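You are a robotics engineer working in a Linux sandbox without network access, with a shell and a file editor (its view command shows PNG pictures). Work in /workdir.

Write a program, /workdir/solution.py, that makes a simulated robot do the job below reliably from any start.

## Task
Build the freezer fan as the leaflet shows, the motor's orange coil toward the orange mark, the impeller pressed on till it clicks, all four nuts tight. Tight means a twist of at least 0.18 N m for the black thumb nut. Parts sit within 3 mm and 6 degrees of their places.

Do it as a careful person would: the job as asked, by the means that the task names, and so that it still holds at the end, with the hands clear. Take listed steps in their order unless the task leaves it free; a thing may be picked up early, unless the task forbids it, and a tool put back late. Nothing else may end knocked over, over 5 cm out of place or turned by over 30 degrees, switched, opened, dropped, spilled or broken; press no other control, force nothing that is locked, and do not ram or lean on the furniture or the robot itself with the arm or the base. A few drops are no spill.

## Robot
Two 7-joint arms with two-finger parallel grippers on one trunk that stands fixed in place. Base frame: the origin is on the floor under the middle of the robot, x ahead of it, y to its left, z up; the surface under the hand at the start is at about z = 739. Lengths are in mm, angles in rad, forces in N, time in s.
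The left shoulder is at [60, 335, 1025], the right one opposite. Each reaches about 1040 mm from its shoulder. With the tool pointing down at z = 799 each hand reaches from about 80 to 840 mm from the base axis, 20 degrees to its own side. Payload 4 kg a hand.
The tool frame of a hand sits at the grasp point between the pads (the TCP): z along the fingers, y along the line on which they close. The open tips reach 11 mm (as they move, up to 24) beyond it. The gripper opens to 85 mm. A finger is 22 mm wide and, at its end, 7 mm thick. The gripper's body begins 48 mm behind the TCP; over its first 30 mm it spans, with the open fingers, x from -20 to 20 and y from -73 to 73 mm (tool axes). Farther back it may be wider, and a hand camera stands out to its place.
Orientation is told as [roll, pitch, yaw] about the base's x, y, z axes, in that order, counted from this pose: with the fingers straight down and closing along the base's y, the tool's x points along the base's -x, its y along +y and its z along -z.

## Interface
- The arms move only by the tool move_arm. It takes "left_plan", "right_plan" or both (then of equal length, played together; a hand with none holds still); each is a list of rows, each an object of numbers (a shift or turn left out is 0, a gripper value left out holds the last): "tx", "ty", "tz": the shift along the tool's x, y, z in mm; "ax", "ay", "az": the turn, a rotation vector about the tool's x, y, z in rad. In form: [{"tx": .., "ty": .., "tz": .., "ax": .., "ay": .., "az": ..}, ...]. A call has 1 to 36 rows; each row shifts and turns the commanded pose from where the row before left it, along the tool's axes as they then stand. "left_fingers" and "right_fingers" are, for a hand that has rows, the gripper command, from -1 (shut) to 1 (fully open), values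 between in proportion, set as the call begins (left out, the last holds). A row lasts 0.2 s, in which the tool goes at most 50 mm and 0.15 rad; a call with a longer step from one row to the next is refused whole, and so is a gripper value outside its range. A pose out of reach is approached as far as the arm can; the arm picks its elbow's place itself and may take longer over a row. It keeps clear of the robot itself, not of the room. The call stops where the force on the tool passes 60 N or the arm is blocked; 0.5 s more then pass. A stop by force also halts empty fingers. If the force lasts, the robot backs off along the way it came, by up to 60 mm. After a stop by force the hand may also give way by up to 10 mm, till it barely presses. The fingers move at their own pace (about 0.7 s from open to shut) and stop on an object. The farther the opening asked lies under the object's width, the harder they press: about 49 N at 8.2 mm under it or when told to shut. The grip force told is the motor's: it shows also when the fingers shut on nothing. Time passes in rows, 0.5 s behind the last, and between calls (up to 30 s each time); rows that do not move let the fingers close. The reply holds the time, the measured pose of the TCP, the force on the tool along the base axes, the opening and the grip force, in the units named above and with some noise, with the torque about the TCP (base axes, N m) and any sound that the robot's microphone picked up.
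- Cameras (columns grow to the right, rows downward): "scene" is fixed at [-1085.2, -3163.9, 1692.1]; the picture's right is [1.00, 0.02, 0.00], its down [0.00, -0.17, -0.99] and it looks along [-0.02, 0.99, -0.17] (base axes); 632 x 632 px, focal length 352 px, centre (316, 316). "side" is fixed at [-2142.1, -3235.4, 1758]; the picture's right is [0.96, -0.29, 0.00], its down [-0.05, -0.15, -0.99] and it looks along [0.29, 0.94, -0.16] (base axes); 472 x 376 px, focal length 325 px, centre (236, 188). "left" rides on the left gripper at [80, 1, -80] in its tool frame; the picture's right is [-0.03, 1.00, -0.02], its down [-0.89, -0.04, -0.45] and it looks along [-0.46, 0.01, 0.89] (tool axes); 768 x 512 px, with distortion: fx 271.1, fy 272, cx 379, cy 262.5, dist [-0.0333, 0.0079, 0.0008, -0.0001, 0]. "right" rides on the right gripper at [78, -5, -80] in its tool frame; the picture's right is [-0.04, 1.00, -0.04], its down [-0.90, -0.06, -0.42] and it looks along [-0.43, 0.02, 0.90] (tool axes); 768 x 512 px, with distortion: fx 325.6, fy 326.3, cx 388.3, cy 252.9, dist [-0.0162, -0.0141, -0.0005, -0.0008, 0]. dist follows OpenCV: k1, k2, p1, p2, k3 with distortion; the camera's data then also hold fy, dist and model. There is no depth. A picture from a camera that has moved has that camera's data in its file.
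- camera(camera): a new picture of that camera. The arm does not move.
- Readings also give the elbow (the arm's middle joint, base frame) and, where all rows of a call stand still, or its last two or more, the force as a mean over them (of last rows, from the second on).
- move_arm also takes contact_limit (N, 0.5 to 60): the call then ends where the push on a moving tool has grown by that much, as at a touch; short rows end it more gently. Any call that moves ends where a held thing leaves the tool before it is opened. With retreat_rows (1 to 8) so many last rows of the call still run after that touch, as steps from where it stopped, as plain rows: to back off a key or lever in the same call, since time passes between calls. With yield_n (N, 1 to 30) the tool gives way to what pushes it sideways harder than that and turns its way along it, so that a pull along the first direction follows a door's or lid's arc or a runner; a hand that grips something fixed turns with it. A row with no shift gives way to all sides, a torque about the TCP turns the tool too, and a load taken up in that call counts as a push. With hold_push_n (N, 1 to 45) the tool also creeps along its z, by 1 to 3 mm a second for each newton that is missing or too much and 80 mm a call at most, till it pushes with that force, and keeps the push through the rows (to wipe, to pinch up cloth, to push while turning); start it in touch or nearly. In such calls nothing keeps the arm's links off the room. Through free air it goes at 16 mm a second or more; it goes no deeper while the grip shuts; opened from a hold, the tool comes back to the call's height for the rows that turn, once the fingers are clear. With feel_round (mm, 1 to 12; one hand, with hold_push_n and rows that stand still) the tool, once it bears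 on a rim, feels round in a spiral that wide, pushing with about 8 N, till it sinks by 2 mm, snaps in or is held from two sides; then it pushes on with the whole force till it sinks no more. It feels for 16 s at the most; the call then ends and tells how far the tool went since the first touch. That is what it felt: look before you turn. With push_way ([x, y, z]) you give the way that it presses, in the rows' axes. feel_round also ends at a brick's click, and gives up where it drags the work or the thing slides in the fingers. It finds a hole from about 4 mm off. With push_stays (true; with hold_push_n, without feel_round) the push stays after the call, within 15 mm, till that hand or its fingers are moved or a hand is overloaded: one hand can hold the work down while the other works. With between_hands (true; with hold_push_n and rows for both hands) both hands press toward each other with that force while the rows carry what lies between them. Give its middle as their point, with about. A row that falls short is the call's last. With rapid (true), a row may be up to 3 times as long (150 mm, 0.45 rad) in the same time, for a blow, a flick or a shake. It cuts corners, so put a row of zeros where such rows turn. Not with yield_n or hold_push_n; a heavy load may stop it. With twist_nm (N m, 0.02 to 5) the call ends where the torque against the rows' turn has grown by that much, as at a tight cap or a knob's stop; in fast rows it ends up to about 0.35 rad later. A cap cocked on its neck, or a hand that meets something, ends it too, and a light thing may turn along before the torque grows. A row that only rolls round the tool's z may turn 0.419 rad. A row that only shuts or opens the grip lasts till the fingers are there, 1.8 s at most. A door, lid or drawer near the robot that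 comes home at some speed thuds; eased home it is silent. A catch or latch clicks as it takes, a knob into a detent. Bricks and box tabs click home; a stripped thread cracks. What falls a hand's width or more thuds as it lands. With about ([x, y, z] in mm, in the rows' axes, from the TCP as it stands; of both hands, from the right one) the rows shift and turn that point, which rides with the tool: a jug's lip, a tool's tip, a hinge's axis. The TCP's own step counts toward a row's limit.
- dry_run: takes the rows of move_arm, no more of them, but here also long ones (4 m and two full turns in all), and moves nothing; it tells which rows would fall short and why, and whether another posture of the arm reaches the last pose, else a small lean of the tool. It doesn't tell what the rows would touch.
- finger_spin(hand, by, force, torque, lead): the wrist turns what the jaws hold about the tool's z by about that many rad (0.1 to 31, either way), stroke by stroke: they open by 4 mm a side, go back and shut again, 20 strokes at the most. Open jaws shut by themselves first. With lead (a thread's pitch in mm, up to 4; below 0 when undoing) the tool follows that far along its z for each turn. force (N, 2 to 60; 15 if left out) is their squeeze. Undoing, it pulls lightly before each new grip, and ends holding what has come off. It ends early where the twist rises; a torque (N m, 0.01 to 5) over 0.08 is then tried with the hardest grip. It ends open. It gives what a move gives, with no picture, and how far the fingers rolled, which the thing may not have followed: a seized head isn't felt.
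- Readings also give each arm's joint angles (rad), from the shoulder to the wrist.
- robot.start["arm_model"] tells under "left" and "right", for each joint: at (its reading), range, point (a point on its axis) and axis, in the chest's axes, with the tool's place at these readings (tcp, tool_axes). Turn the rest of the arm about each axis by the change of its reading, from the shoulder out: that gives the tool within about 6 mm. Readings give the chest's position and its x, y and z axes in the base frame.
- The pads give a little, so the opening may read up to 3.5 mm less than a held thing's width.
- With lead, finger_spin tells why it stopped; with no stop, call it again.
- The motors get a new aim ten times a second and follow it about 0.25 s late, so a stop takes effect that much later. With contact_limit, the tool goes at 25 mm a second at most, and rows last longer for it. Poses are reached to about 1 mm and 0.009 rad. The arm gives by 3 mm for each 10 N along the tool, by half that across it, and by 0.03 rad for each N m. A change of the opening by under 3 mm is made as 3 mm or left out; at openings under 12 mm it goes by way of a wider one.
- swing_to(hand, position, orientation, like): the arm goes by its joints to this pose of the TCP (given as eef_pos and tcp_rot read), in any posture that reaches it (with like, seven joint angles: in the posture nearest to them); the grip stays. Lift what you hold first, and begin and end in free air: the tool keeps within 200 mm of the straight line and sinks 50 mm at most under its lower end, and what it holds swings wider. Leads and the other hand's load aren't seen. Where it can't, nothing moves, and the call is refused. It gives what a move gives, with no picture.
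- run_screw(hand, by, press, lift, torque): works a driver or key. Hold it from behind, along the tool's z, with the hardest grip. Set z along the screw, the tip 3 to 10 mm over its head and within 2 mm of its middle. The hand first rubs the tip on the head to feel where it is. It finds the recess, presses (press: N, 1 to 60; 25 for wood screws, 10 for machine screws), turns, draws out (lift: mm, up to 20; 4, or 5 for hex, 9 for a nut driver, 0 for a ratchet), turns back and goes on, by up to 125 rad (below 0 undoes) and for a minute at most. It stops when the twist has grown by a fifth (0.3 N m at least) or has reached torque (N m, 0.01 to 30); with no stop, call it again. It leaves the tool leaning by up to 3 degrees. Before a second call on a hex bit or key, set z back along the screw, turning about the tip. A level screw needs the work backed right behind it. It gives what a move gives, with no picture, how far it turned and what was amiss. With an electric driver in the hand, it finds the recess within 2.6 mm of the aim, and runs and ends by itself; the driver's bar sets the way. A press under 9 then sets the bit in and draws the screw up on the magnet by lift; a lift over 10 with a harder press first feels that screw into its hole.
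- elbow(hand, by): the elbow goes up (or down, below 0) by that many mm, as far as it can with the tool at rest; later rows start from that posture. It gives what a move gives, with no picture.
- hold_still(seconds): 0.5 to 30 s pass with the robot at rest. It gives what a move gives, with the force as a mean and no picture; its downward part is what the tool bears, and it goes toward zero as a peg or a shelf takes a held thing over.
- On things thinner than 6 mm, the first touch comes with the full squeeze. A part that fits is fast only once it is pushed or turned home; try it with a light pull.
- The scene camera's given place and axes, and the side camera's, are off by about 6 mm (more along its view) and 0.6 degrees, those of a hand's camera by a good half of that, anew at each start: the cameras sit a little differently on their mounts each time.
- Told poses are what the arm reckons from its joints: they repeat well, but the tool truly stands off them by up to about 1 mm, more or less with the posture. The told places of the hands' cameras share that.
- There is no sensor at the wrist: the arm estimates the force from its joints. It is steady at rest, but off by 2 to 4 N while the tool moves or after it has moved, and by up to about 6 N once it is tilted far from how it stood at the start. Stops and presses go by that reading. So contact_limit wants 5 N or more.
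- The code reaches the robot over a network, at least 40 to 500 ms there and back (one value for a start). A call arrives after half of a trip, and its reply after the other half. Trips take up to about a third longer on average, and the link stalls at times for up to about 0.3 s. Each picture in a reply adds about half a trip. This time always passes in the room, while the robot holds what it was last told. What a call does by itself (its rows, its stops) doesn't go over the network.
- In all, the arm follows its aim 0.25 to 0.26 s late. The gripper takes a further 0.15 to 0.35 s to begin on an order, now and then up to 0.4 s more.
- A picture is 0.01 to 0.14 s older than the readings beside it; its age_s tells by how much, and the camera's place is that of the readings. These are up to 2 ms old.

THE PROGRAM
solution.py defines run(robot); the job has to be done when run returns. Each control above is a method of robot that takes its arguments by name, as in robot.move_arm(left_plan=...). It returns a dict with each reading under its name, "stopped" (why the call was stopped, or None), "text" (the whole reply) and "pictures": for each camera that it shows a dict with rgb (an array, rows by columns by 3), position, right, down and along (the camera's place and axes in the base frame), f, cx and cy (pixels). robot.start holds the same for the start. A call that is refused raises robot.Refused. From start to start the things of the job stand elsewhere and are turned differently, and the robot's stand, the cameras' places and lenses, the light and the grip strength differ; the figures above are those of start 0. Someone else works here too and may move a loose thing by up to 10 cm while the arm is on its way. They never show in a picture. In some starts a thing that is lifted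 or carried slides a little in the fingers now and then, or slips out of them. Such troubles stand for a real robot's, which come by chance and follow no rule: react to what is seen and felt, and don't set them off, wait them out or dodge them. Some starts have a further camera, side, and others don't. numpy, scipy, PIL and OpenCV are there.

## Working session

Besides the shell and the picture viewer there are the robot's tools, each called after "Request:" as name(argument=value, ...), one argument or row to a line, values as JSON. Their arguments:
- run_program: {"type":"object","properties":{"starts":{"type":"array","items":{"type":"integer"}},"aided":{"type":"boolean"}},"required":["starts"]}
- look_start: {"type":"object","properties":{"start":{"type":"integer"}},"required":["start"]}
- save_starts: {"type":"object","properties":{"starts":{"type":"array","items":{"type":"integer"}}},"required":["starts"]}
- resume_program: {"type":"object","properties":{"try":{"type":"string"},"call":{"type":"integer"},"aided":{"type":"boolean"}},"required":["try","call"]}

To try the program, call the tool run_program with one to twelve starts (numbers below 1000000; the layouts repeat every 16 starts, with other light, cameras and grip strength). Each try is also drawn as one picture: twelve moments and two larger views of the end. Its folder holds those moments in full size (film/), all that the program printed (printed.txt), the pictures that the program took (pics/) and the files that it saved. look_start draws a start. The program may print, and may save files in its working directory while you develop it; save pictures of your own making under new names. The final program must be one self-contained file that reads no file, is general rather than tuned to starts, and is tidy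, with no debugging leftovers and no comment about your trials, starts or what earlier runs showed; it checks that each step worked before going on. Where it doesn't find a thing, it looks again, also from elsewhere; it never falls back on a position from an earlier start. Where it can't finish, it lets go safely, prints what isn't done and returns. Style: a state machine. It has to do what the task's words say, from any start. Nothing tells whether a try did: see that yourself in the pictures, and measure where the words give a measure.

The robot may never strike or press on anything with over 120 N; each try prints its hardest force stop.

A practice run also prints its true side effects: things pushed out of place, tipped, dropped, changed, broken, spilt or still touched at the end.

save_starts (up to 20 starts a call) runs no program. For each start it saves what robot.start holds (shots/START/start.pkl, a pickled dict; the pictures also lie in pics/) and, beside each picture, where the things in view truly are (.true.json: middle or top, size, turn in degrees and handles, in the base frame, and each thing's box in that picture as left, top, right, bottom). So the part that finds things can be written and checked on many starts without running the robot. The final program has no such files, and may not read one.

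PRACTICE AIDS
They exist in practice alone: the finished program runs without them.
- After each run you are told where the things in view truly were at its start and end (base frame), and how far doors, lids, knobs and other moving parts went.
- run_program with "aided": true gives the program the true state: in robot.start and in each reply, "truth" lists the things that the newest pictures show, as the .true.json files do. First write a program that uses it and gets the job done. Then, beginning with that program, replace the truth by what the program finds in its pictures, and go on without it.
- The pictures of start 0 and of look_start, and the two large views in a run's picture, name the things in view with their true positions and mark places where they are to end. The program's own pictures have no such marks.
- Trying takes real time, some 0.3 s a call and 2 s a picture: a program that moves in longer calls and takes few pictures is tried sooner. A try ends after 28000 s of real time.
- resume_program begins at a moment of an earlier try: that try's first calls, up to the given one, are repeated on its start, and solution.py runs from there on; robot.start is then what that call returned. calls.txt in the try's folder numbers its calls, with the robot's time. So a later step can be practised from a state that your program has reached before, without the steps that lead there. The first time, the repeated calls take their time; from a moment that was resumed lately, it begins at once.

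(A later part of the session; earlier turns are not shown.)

View /tmp/g0.jpg

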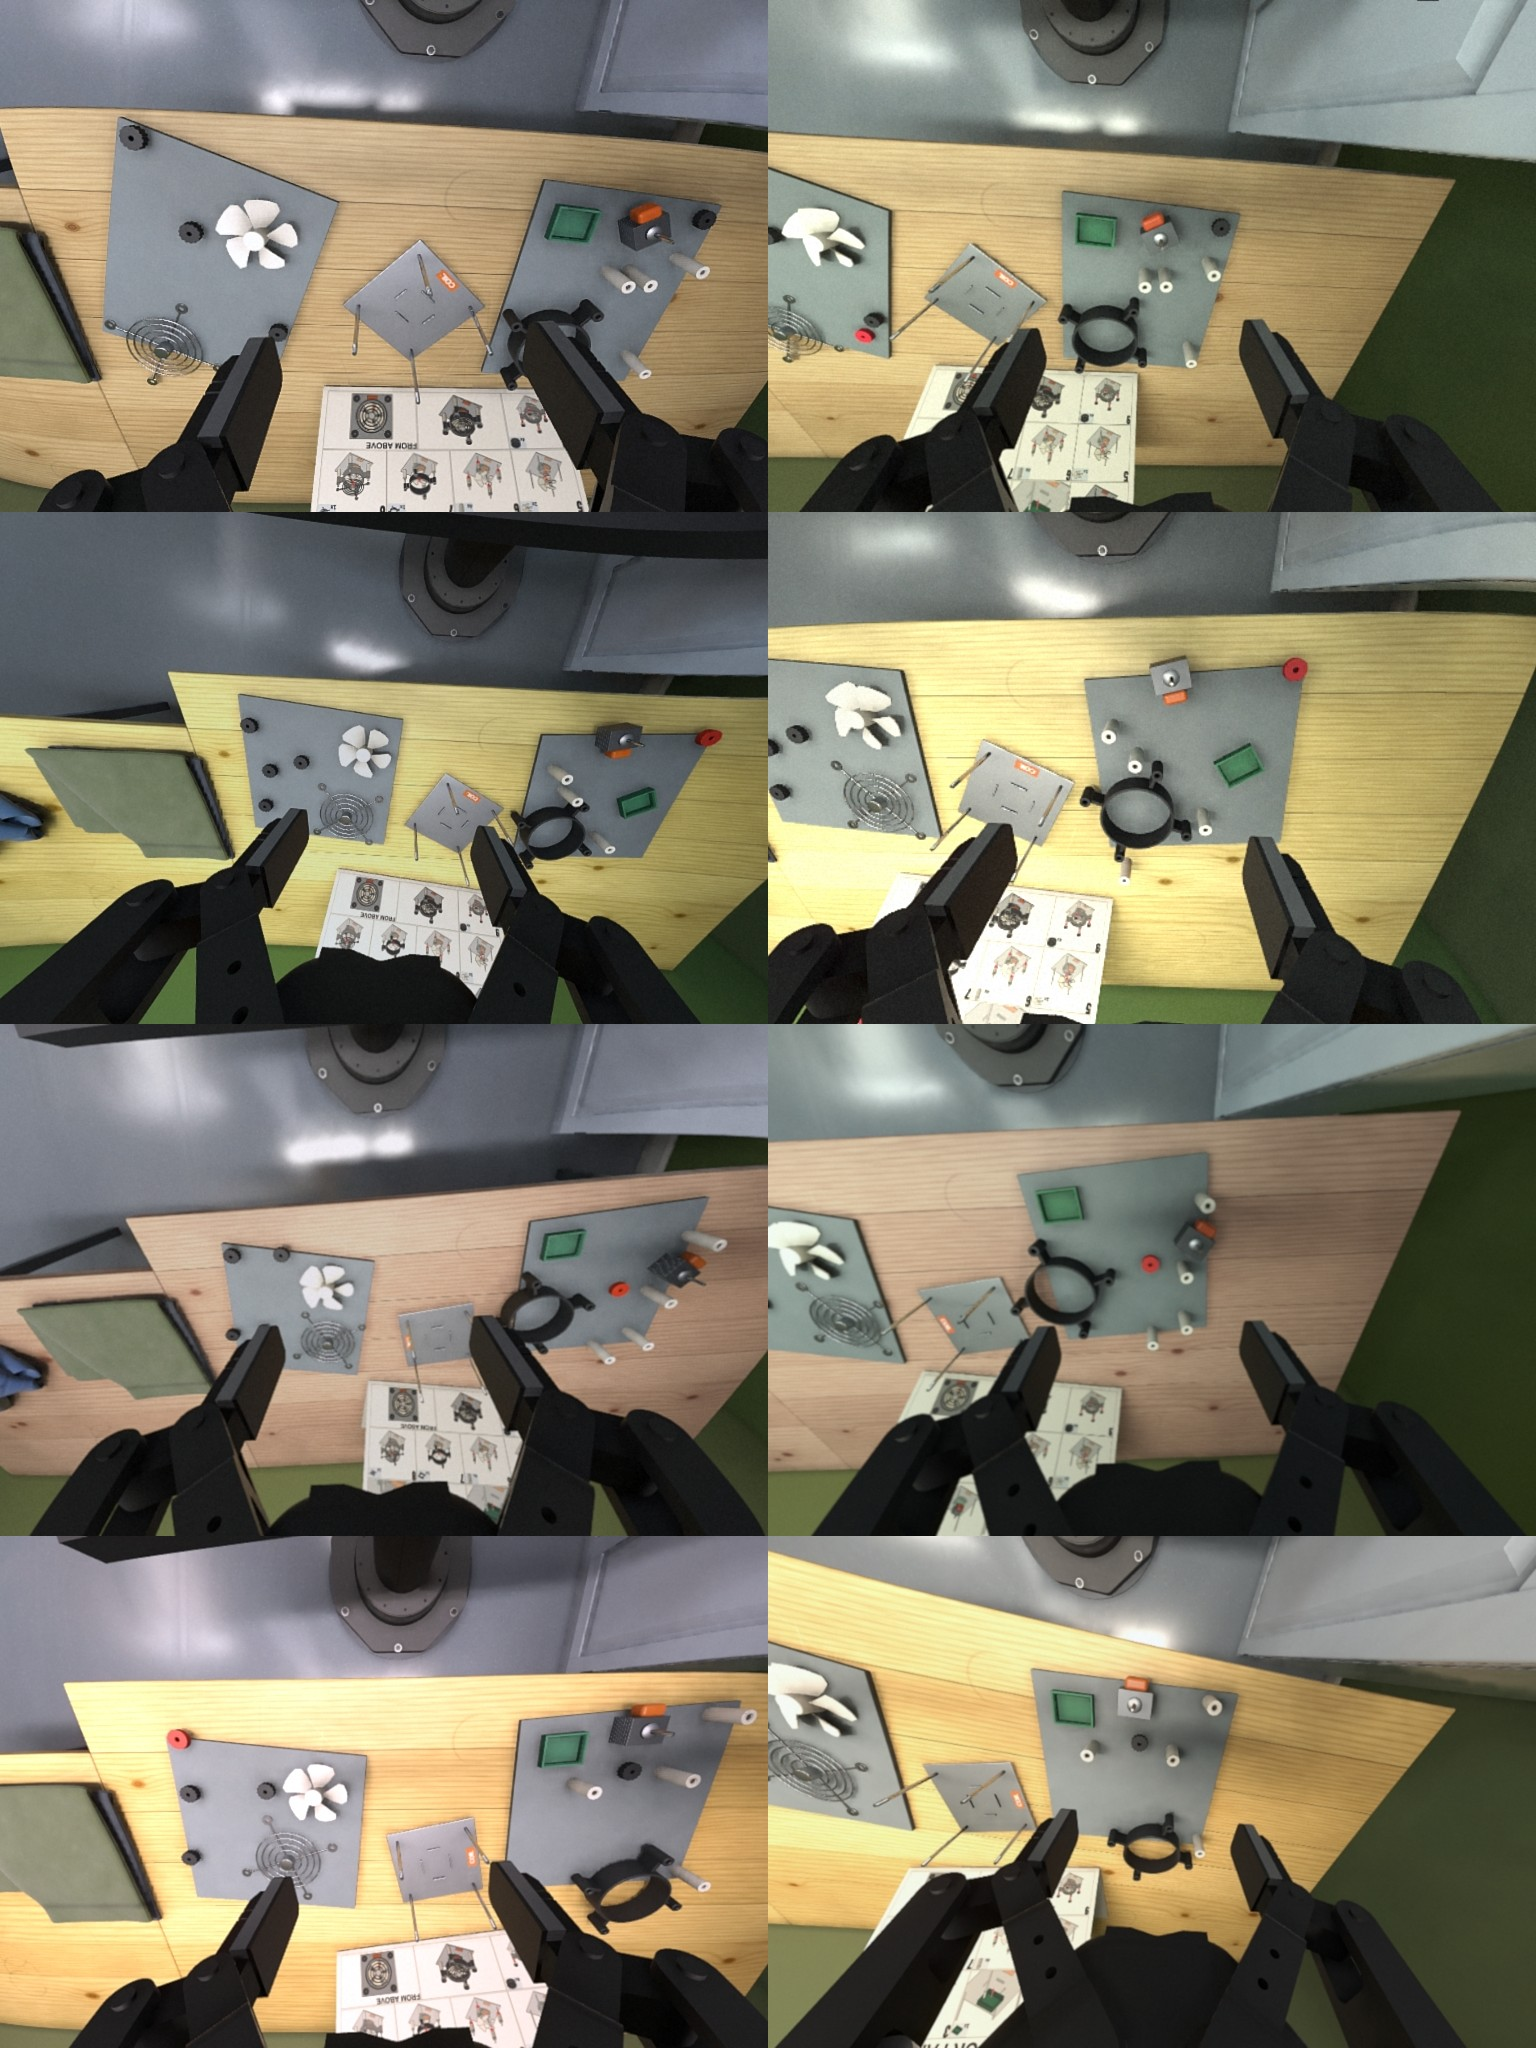

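View /tmp/g1.jpg

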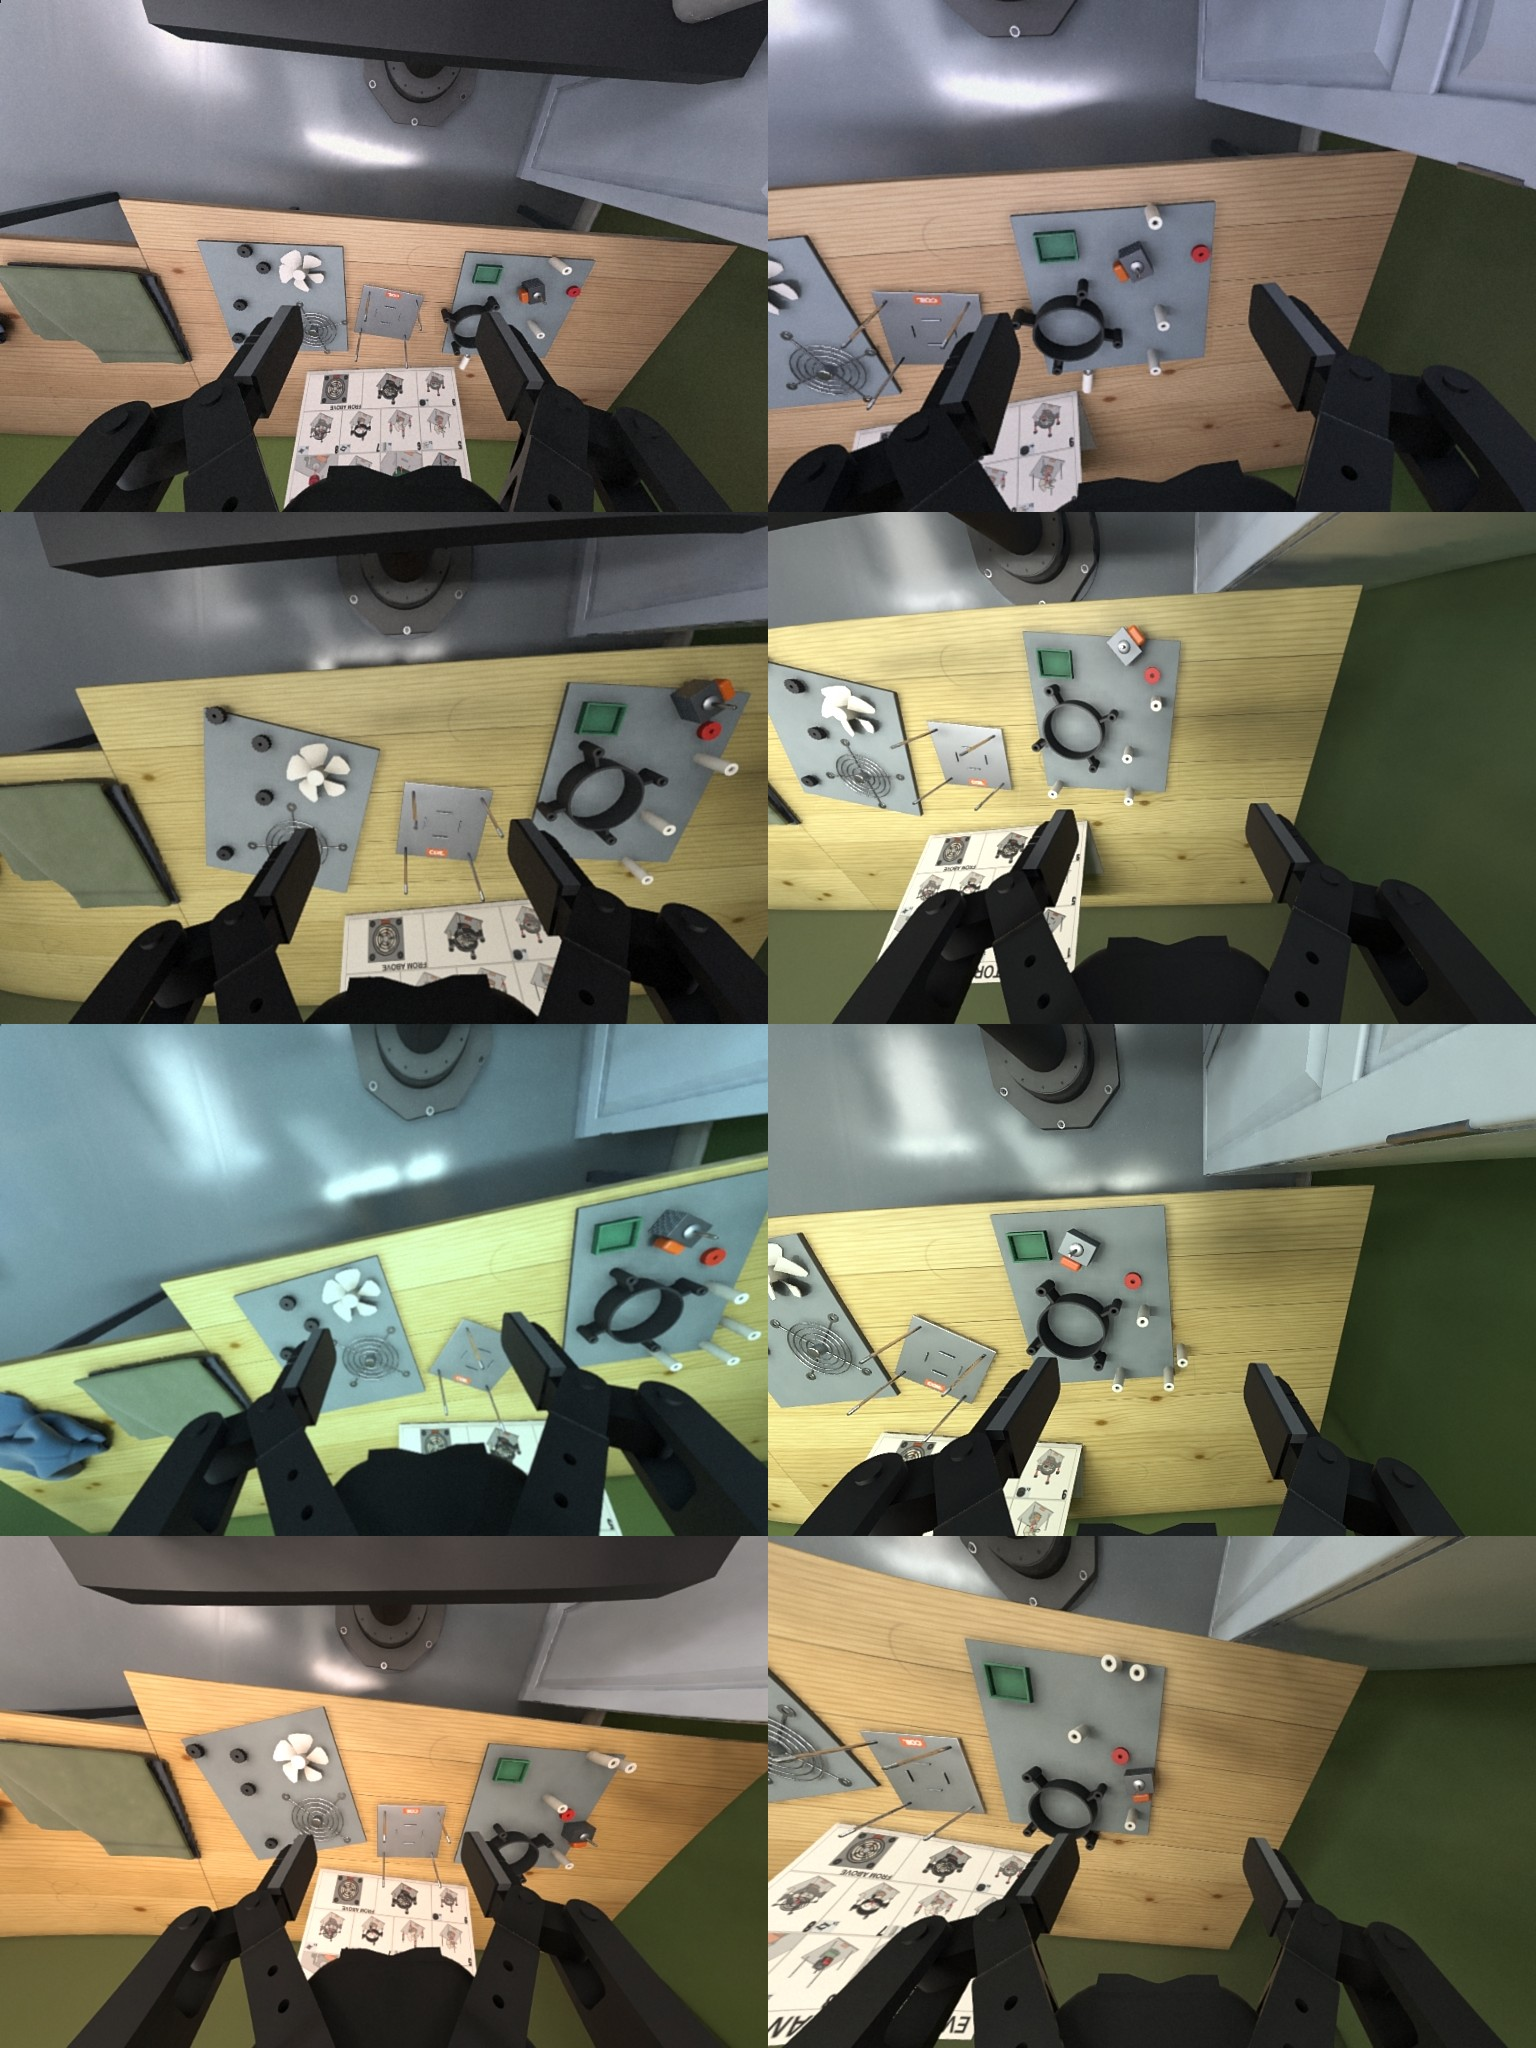

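View /tmp/g3.jpg

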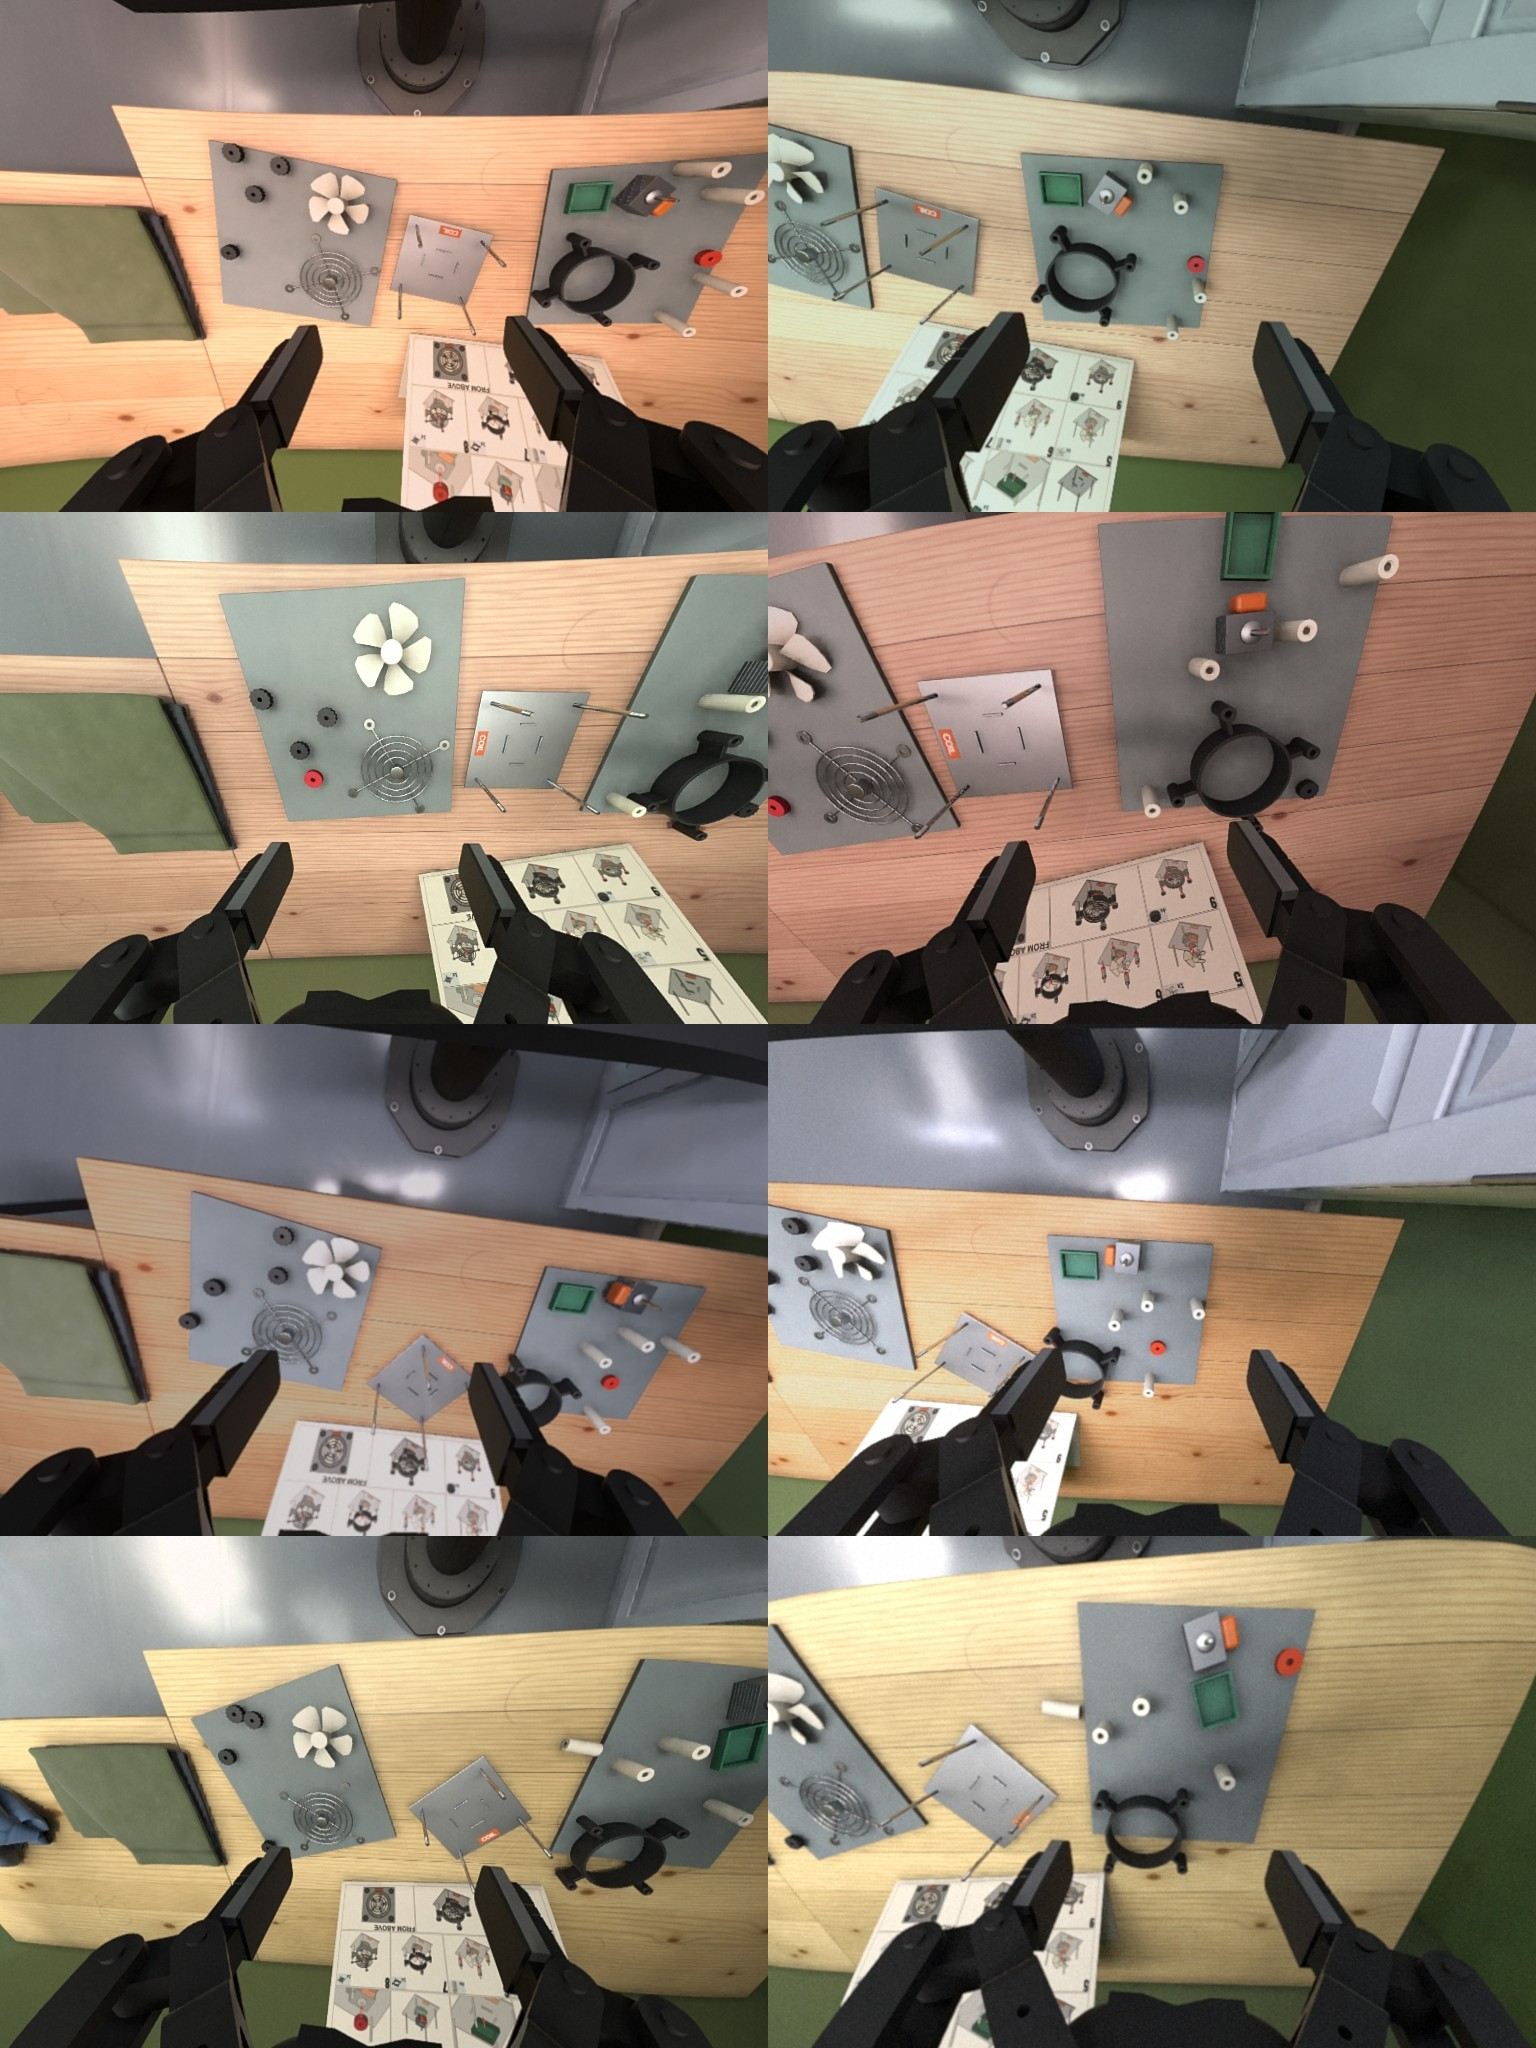

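```bash
mkdir -p /workdir/dev; cd /workdir; cat > dev/base0.py <<'E'
import numpy as np, pickle, time
from scipy.spatial.transform import Rotation as Rot
R0=np.diag([-1.,1,-1])
def rpy(r,p,y): return Rot.from_euler('xyz',[r,p,y]).as_matrix()@R0
class B:
    def __init__(s,robot):
        s.r=robot; s.last=robot.start; s.n=0
        s.mount={}
        for h in('left','right'):
            if h in robot.start.get('pictures',{}):
                c=robot.start['pictures'][h]; p,R=s.pose(h)
                s.mount[h]=(R.T@(c['position']-p),R.T@np.array([c['right'],c['down'],c['along']]).T)
    def pose(s,h): return np.array(s.last[h+'_eef_pos']),rpy(*s.last[h+'_tcp_rot'])
    def rows(s,h,p,R,step=45,n=None):
        p0,Rc=s.pose(h)
        if R is None: R=Rc
        rv=Rot.from_matrix(Rc.T@R).as_rotvec(); d=np.array(p)-p0
        n=n or max(1,int(np.ceil(max(np.linalg.norm(d)/step,np.linalg.norm(rv)/.14))))
        out=[]
        for i in range(n):
            t=Rc.T@d/n; a=rv/n
            out.append(dict(zip(['tx','ty','tz','ax','ay','az'],map(float,[*t,*a]))))
            Rc=Rc@Rot.from_rotvec(a).as_matrix()
        return out
    def go(s,h,p,R=None,w=None,step=45,show=True,**k):
        if w is not None: k[h+'_fingers']=w/42.5-1
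        t=time.time()
        s.last=s.r.move_arm(**{h+'_plan':s.rows(h,p,R,step)},**k)
        if show: s.show(h,np.round(p,1),round(time.time()-t,2))
        return s.last
    def raw(s,h,rows,w=None,**k):
        if w is not None: k[h+'_fingers']=w/42.5-1
        s.last=s.r.move_arm(**{h+'_plan':rows},**k); s.show(h,'raw',w,k); return s.last
    def show(s,h,*a):
        L=s.last
        known=('time_s','left_','right_','chest')
        extra=[l for l in L['text'].split('\n') if not l.startswith(known)]
        print(h,*a,'->',L['time_s'],L[h+'_eef_pos'],L[h+'_tcp_rot'],'F',L[h+'_ft_force'],'M',L[h+'_moment'],'w',L[h+'_width'],L[h+'_grasp_force'],L['stopped'],extra,list(L.get('pictures',{})))
    def pic(s,h):
        s.last=s.r.camera(camera=h); return s.last['pictures'][h]
    def aim(s,h,target,dist,R,up=0.0):
        cp,cR=s.mount[h]
        d=R@cR@np.array([0,-np.sin(up),np.cos(up)])
        return np.array(target)-d*dist-R@cp
E
cat dev/base0.py > solution.py; cat >> solution.py <<'E'
def run(robot):
    b=B(robot)
    print(robot.start['truth'])
    print([x for x in dir(robot) if not x.startswith('_')])
    b.go('left',[440,330,1060],rpy(0,0,0))
    print(b.last['text'], b.last.keys())
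    h='right'
    R=rpy(0,-0.9,0)
    for tgt,d in (([880,-110,880],380),([910,-30,930],210),([910,-180,930],210),([860,-180,840],210),([860,-30,840],210)):
        b.go(h,b.aim(h,tgt,d,R,0.2),R); b.pic(h)
    print(b.last['text'], b.last.keys())
    R=rpy(0,0,0)
    b.go(h,[625,-153,900],R); b.pic(h)
    b.go(h,[700,-153,900],R); b.pic(h)
    b.go(h,[560,-153,900],R); b.pic(h)
    for p in ([495,-359,810],[485,-444,790],[680,-390,790],[676,-545,800],[740,-545,800]):
        b.go(h,[*b.pose(h)[0][:2],max(b.pose(h)[0][2],830)],R); b.go(h,[p[0],p[1],b.pose(h)[0][2]],R)
        b.go(h,p,R); b.pic(h)
    b.go(h,[600,-500,950],R)
    h='left'
    for p in ([501,60,800],[501,153,840],[701,56,830],[760,56,830],[580,147,830]):
        b.go(h,[*b.pose(h)[0][:2],max(b.pose(h)[0][2],860)],R); b.go(h,[p[0],p[1],b.pose(h)[0][2]],R)
        b.go(h,p,R); b.pic(h)
E
```

```text
(no output)
```

Request:
run_program(
  starts=[0],
  aided=true,
)

```text
start 0: the program crashed; ended at 6 s after 3 calls; force stops 0; side effects: none; picture: runs/002_start0/film.png
truly, at the start (base frame, mm): fan base plate middle [625.0, -153.0, 795.0], turned -139.0 degrees; motor cushion middle [501.0, 60.0, 755.0], turned -100.0 degrees; fan motor middle [501.0, 153.0, 780.0], turned -67.0 degrees; drip ring middle [690.0, -402.0, 753.0], turned 125.0 degrees; fan shroud middle [701.0, 56.0, 766.0], turned -176.0 degrees; fan guard middle [676.0, -545.0, 756.0], turned -169.0 degrees; fan spacer middle [564.0, 235.0, 772.0], turned -42.0 degrees; fan spacer middle [580.0, 131.0, 772.0], turned -92.0 degrees; fan spacer middle [746.0, 209.0, 772.0], turned 178.0 degrees; fan spacer middle [581.0, 163.0, 772.0], turned 97.0 degrees; fan impeller middle [495.0, -359.0, 762.0],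 turned -63.0 degrees; black thumb nut middle [485.0, -444.0, 755.0], turned -25.0 degrees; black thumb nut middle [502.0, 250.0, 755.0], turned -61.0 degrees; black thumb nut middle [652.0, -361.0, 755.0], turned 131.0 degrees; black thumb nut middle [366.0, -476.0, 755.0], turned -97.0 degrees; fan motor board middle [627.0, 121.0, 744.0], turned -100.0 degrees
truly, at the end (base frame, mm): fan base plate middle [625.0, -153.0, 795.0], turned -139.0 degrees; motor cushion middle [501.0, 60.0, 755.0], turned -100.0 degrees; fan motor middle [501.0, 153.0, 780.0], turned -67.0 degrees; drip ring middle [690.0, -402.0, 753.0], turned 125.0 degrees; fan shroud middle [701.0, 56.0, 766.0], turned -176.0 degrees; fan guard middle [676.0, -545.0, 756.0], turned -169.0 degrees; fan spacer middle [564.0, 235.0, 772.0], turned -42.0 degrees; fan spacer middle [580.0, 131.0, 772.0], turned -92.0 degrees; fan spacer middle [746.0, 209.0, 772.0], turned 178.0 degrees; fan spacer middle [581.0, 163.0, 772.0], turned 97.0 degrees; fan impeller middle [495.0, -359.0, 762.0], turned -63.0 degrees; black thumb nut middle [485.0, -444.0, 755.0], turned -25.0 degrees; black thumb nut middle [502.0, 250.0, 755.0], turned -61.0 degrees; black thumb nut middle [652.0, -361.0, 755.0], turned 131.0 degrees; cleaning cupboard first door middle [205.0, 477.0, 953.0], turned to 0.0 degrees (shut 0.0, open 95.0); fan leaflet middle [898.0, -112.0, 872.0], turned -96.0 degrees
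truly, parts that move: cleaning cupboard first door turns from 0 (shut) to 95 (open) degrees: 0 at the start, 0 to 0 on the way, 0 at the end
 'size': [270.0, 332.0, 8.0], 'yaw': -100.0, 'tilt': 0, 'foot_top_z': [739.0, 748.0]}]
['Refused', 'start']
left [ 440  330 1060] 1.31 -> 2.5 [440.1, 329.4, 1060.6] [0.0, 0.002, -0.002] F [0.2, 0.4, -0.2] M [-0.11, -0.13, 0.01] w 85.1 0.0 None ["left joints allow a turn about the tool's z of: [0.0, -6.283]"] []
time_s: 2.5
left_eef_pos: [440.1, 329.4, 1060.6]
left_tcp_rot: [0.0, 0.002, -0.002]
left_ft_force: [0.2, 0.4, -0.2]
left_moment: [-0.11, -0.13, 0.01]
left_width: 85.1
left_grasp_force: 0.0
left_joint angles: [-0.415, 0.213, -0.513, 1.602, 0.106, 1.356, 3.032]
left_elbow: [136.1, 370.0, 1437.0]
right_eef_pos: [417.8, -191.9, 1079.9]
right_tcp_rot: [0.0, 0.0, 0.0]
right_ft_force: [0.1, -0.4, 0.1]
right_moment: [0.13, 0.1, -0.08]
right_width: 85.1
right_grasp_force: 0.0
right_joint angles: [-0.463, 0.372, -1.176, 1.529, 0.344, 1.47, 2.416]
right_elbow: [188.0, -404.1, 1419.2]
left joints allow a turn about the tool's z of: [0.0, -6.283]
chest position: [0.0, 0.1, 1024.7]
chest axes: [[1.0, 0.0, 0.0], [0.0, 1.0, 0.0], [0.0, 0.0, 1.0]] dict_keys(['stopped', 'text', 'time_s', 'left_eef_pos', 'left_tcp_rot', 'left_ft_force', 'left_moment', 'left_width', 'left_grasp_force', 'left_joint angles', 'left_elbow', 'right_eef_pos', 'right_tcp_rot', 'right_ft_force', 'right_moment', 'right_width', 'right_grasp_force', 'right_joint angles', 'right_elbow', "left joints allow a turn about the tool's z of", 'chest position', 'chest axes', 'truth', 'pictures'])
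right [ 645.5 -116.4 1048.5] 1.27 -> 4.9 [645.1, -116.7, 1047.8] [-0.002, -0.897, -0.002] F [-2.2, -1.4, 0.1] M [0.0, -0.33, 0.23] w 85.1 0.0 None ["right joints allow a turn about the tool's z of: [6.283, -1.571]"] []
Traceback (most recent call last):
  File "solution.py", line 54, in run
    b.go(h,b.aim(h,tgt,d,R,0.2),R); b.pic(h)
    ~~~~^^^^^^^^^^^^^^^^^^^^^^^^^^
  File "solution.py", line 28, in go
    s.last=s.r.move_arm(**{h+'_plan':s.rows(h,p,R,step)},**k)
                                     ~~~~~~^^^^^^^^^^^^
  File "solution.py", line 15, in rows
    p0,Rc=s.pose(h)
          ~~~~~~^^^
  File "solution.py", line 13, in pose
    def pose(s,h): return np.array(s.last[h+'_eef_pos']),rpy(*s.last[h+'_tcp_rot'])
                                   ~~~~~~^^^^^^^^^^^^^^
KeyError: 'right_eef_pos'
```

```bash
cd /workdir; sed -i "s/s.last=s.r.camera(camera=h); return s.last\['pictures'\]\[h\]/r=s.r.camera(camera=h); s.lastpic=r; return r['pictures'][h]/" dev/base0.py solution.py; sed -i "s/print(robot.start\['truth'\])/pass/; s/print(b.last\['text'\], b.last.keys())/print(getattr(b,'lastpic',{}).keys(), getattr(b,'lastpic',{}).get('text'))/" solution.py; ls -R runs; cat runs/002_start0/calls.txt | cut -c1-300
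```

```text
runs:
002_start0

runs/002_start0:
calls.txt
film
film.png
pics
printed.txt
solution.py

runs/002_start0/film:
00_0s.png
01_0s.png
02_0s.png
03_5s.png
04_5s.png
05_5s.png
06_5s.png
07_5s.png
08_5s.png
09_6s.png
10_6s.png
11_6s.png

runs/002_start0/pics:
000_left.json
000_left.png
000_right.json
000_right.png
000_scene.json
000_scene.png
000_side.json
000_side.png
003_right.json
003_right.png
1 2.5 s move_arm
2 4.9 s move_arm
3 5.2 s camera
```

Request:
run_program(
  starts=[0],
  aided=true,
)

```text
start 0: the program ran to its end; ended at 78 s after 58 calls; force stops 0; side effects: none; picture: runs/003_start0/film.png
truly, at the start (base frame, mm): fan base plate middle [625.0, -153.0, 795.0], turned -139.0 degrees; motor cushion middle [501.0, 60.0, 755.0], turned -100.0 degrees; fan motor middle [501.0, 153.0, 780.0], turned -67.0 degrees; drip ring middle [690.0, -402.0, 753.0], turned 125.0 degrees; fan shroud middle [701.0, 56.0, 766.0], turned -176.0 degrees; fan guard middle [676.0, -545.0, 756.0], turned -169.0 degrees; fan spacer middle [564.0, 235.0, 772.0], turned -42.0 degrees; fan spacer middle [580.0, 131.0, 772.0], turned -92.0 degrees; fan spacer middle [746.0, 209.0, 772.0], turned 178.0 degrees; fan spacer middle [581.0, 163.0, 772.0], turned 97.0 degrees; fan impeller middle [495.0, -359.0, 762.0], turned -63.0 degrees; black thumb nut middle [485.0, -444.0, 755.0], turned -25.0 degrees; black thumb nut middle [502.0, 250.0, 755.0], turned -61.0 degrees; black thumb nut middle [652.0, -361.0, 755.0], turned 131.0 degrees; black thumb nut middle [366.0, -476.0, 755.0], turned -97.0 degrees; fan motor board middle [627.0, 121.0, 744.0], turned -100.0 degrees
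truly, at the end (base frame, mm): fan base plate middle [625.0, -153.0, 795.0], turned -139.0 degrees; motor cushion middle [501.0, 60.0, 755.0], turned -100.0 degrees; fan motor middle [501.0, 153.0, 780.0], turned -67.0 degrees; drip ring middle [690.0, -402.0, 753.0], turned 125.0 degrees; fan shroud middle [701.0, 56.0, 766.0], turned -176.0 degrees; fan guard middle [676.0, -545.0, 756.0], turned -169.0 degrees; fan spacer middle [564.0, 235.0, 772.0], turned -42.0 degrees; fan spacer middle [580.0, 131.0, 772.0], turned -92.0 degrees; fan spacer middle [746.0, 209.0, 772.0], turned 178.0 degrees; fan spacer middle [581.0, 163.0, 772.0], turned 97.0 degrees; fan impeller middle [495.0, -359.0, 762.0], turned -63.0 degrees; black thumb nut middle [485.0, -444.0, 755.0], turned -25.0 degrees; black thumb nut middle [502.0, 250.0, 755.0], turned -61.0 degrees; black thumb nut middle [652.0, -361.0, 755.0], turned 131.0 degrees; fan motor board middle [627.0, 121.0, 744.0], turned -100.0 degrees; fan guard board middle [550.0, -444.0, 744.0], turned -115.0 degrees
truly, parts that move: cleaning cupboard first door turns from 0 (shut) to 95 (open) degrees: 0 at the start, 0 to 0 on the way, 0 at the end
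0.1] M [-0.13, -0.27, 0.09] w 85.1 0.0 None ["left joints allow a turn about the tool's z of: [1.222, -6.283]"] []
left [501 153 840] 0.7 -> 61.1 [501.2, 153.2, 839.7] [0.005, 0.0, 0.002] F [-1.4, 1.2, -0.2] M [-0.12, -0.36, 0.27] w 85.1 0.1 None ["left joints allow a turn about the tool's z of: [1.222, -6.283]"] []
left [501.2 153.2 860. ] 0.66 -> 62.7 [501.5, 153.4, 860.8] [-0.005, -0.002, -0.007] F [-0.4, 0.0, -1.0] M [-0.03, 0.03, 0.08] w 85.1 0.1 None ["left joints allow a turn about the tool's z of: [1.222, -6.283]"] []
left [701.   56.  860.8] 1.17 -> 64.9 [700.9, 55.4, 858.8] [0.004, 0.002, 0.002] F [-2.3, 1.7, 0.5] M [-0.32, -0.3, 0.06] w 85.1 0.1 None ["left joints allow a turn about the tool's z of: [0.524, -5.934]"] []
left [701  56 830] 0.62 -> 66.1 [701.2, 56.7, 830.1] [0.004, 0.002, 0.002] F [-0.3, 1.3, -1.3] M [-0.28, -0.16, 0.18] w 85.1 0.1 None ["left joints allow a turn about the tool's z of: [0.524, -5.934]"] []
left [701.2  56.7 860. ] 0.67 -> 67.7 [700.9, 56.4, 859.5] [-0.007, 0.002, 0.002] F [-0.2, 0.8, -0.7] M [-0.07, -0.1, 0.14] w 85.1 0.0 None ["left joints allow a turn about the tool's z of: [0.524, -5.934]"] []
left [760.   56.  859.5] 0.9 -> 69.3 [729.4, 57.3, 860.6] [-0.007, -0.007, -0.005] F [-1.4, -0.2, -0.4] M [-0.04, -0.24, -0.01] w 85.1 0.0 None ['left hand out of reach, approached as far as the arm can: row 2 (row 2: joint 4 at its end (1 is at the shoulder); short by 31.0 mm and 0.0 rad)', "left joints allow a turn about the tool's z of: [0.175, -5.76]"] []
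left [760  56 830] 0.66 -> 70.5 [730.8, 56.8, 857.0] [-0.007, -0.007, -0.005] F [-1.1, 1.0, -0.1] M [-0.2, -0.21, 0.13] w 85.1 0.1 None ['left hand out of reach, approached as far as the arm can: row 1 (row 1: joint 4 at its end (1 is at the shoulder); short by 40.0 mm and 0.017 rad)', "left joints allow a turn about the tool's z of: [0.175, -5.76]"] []
left [730.8  56.8 860. ] 0.71 -> 72.2 [729.2, 57.7, 859.7] [0.002, -0.007, 0.003] F [-1.0, 1.5, 0.6] M [-0.27, -0.15, 0.16] w 85.1 0.0 None ["left joints allow a turn about the tool's z of: [0.0, 0.0]"] []
left [580.  147.  859.7] 1.88 -> 75.5 [582.1, 146.6, 860.5] [0.002, 0.009, 0.002] F [-0.7, 0.0, -1.0] M [-0.04, -0.22, 0.11] w 85.1 0.0 None ["left joints allow a turn about the tool's z of: [0.873, -6.283]"] []
left [580 147 830] 0.95 -> 77.3 [580.0, 146.9, 831.0] [0.002, -0.003, -0.005] F [-1.2, 1.0, 0.8] M [-0.15, -0.18, 0.09] w 85.1 0.1 None ["left joints allow a turn about the tool's z of: [0.873, -6.283]"] []
```

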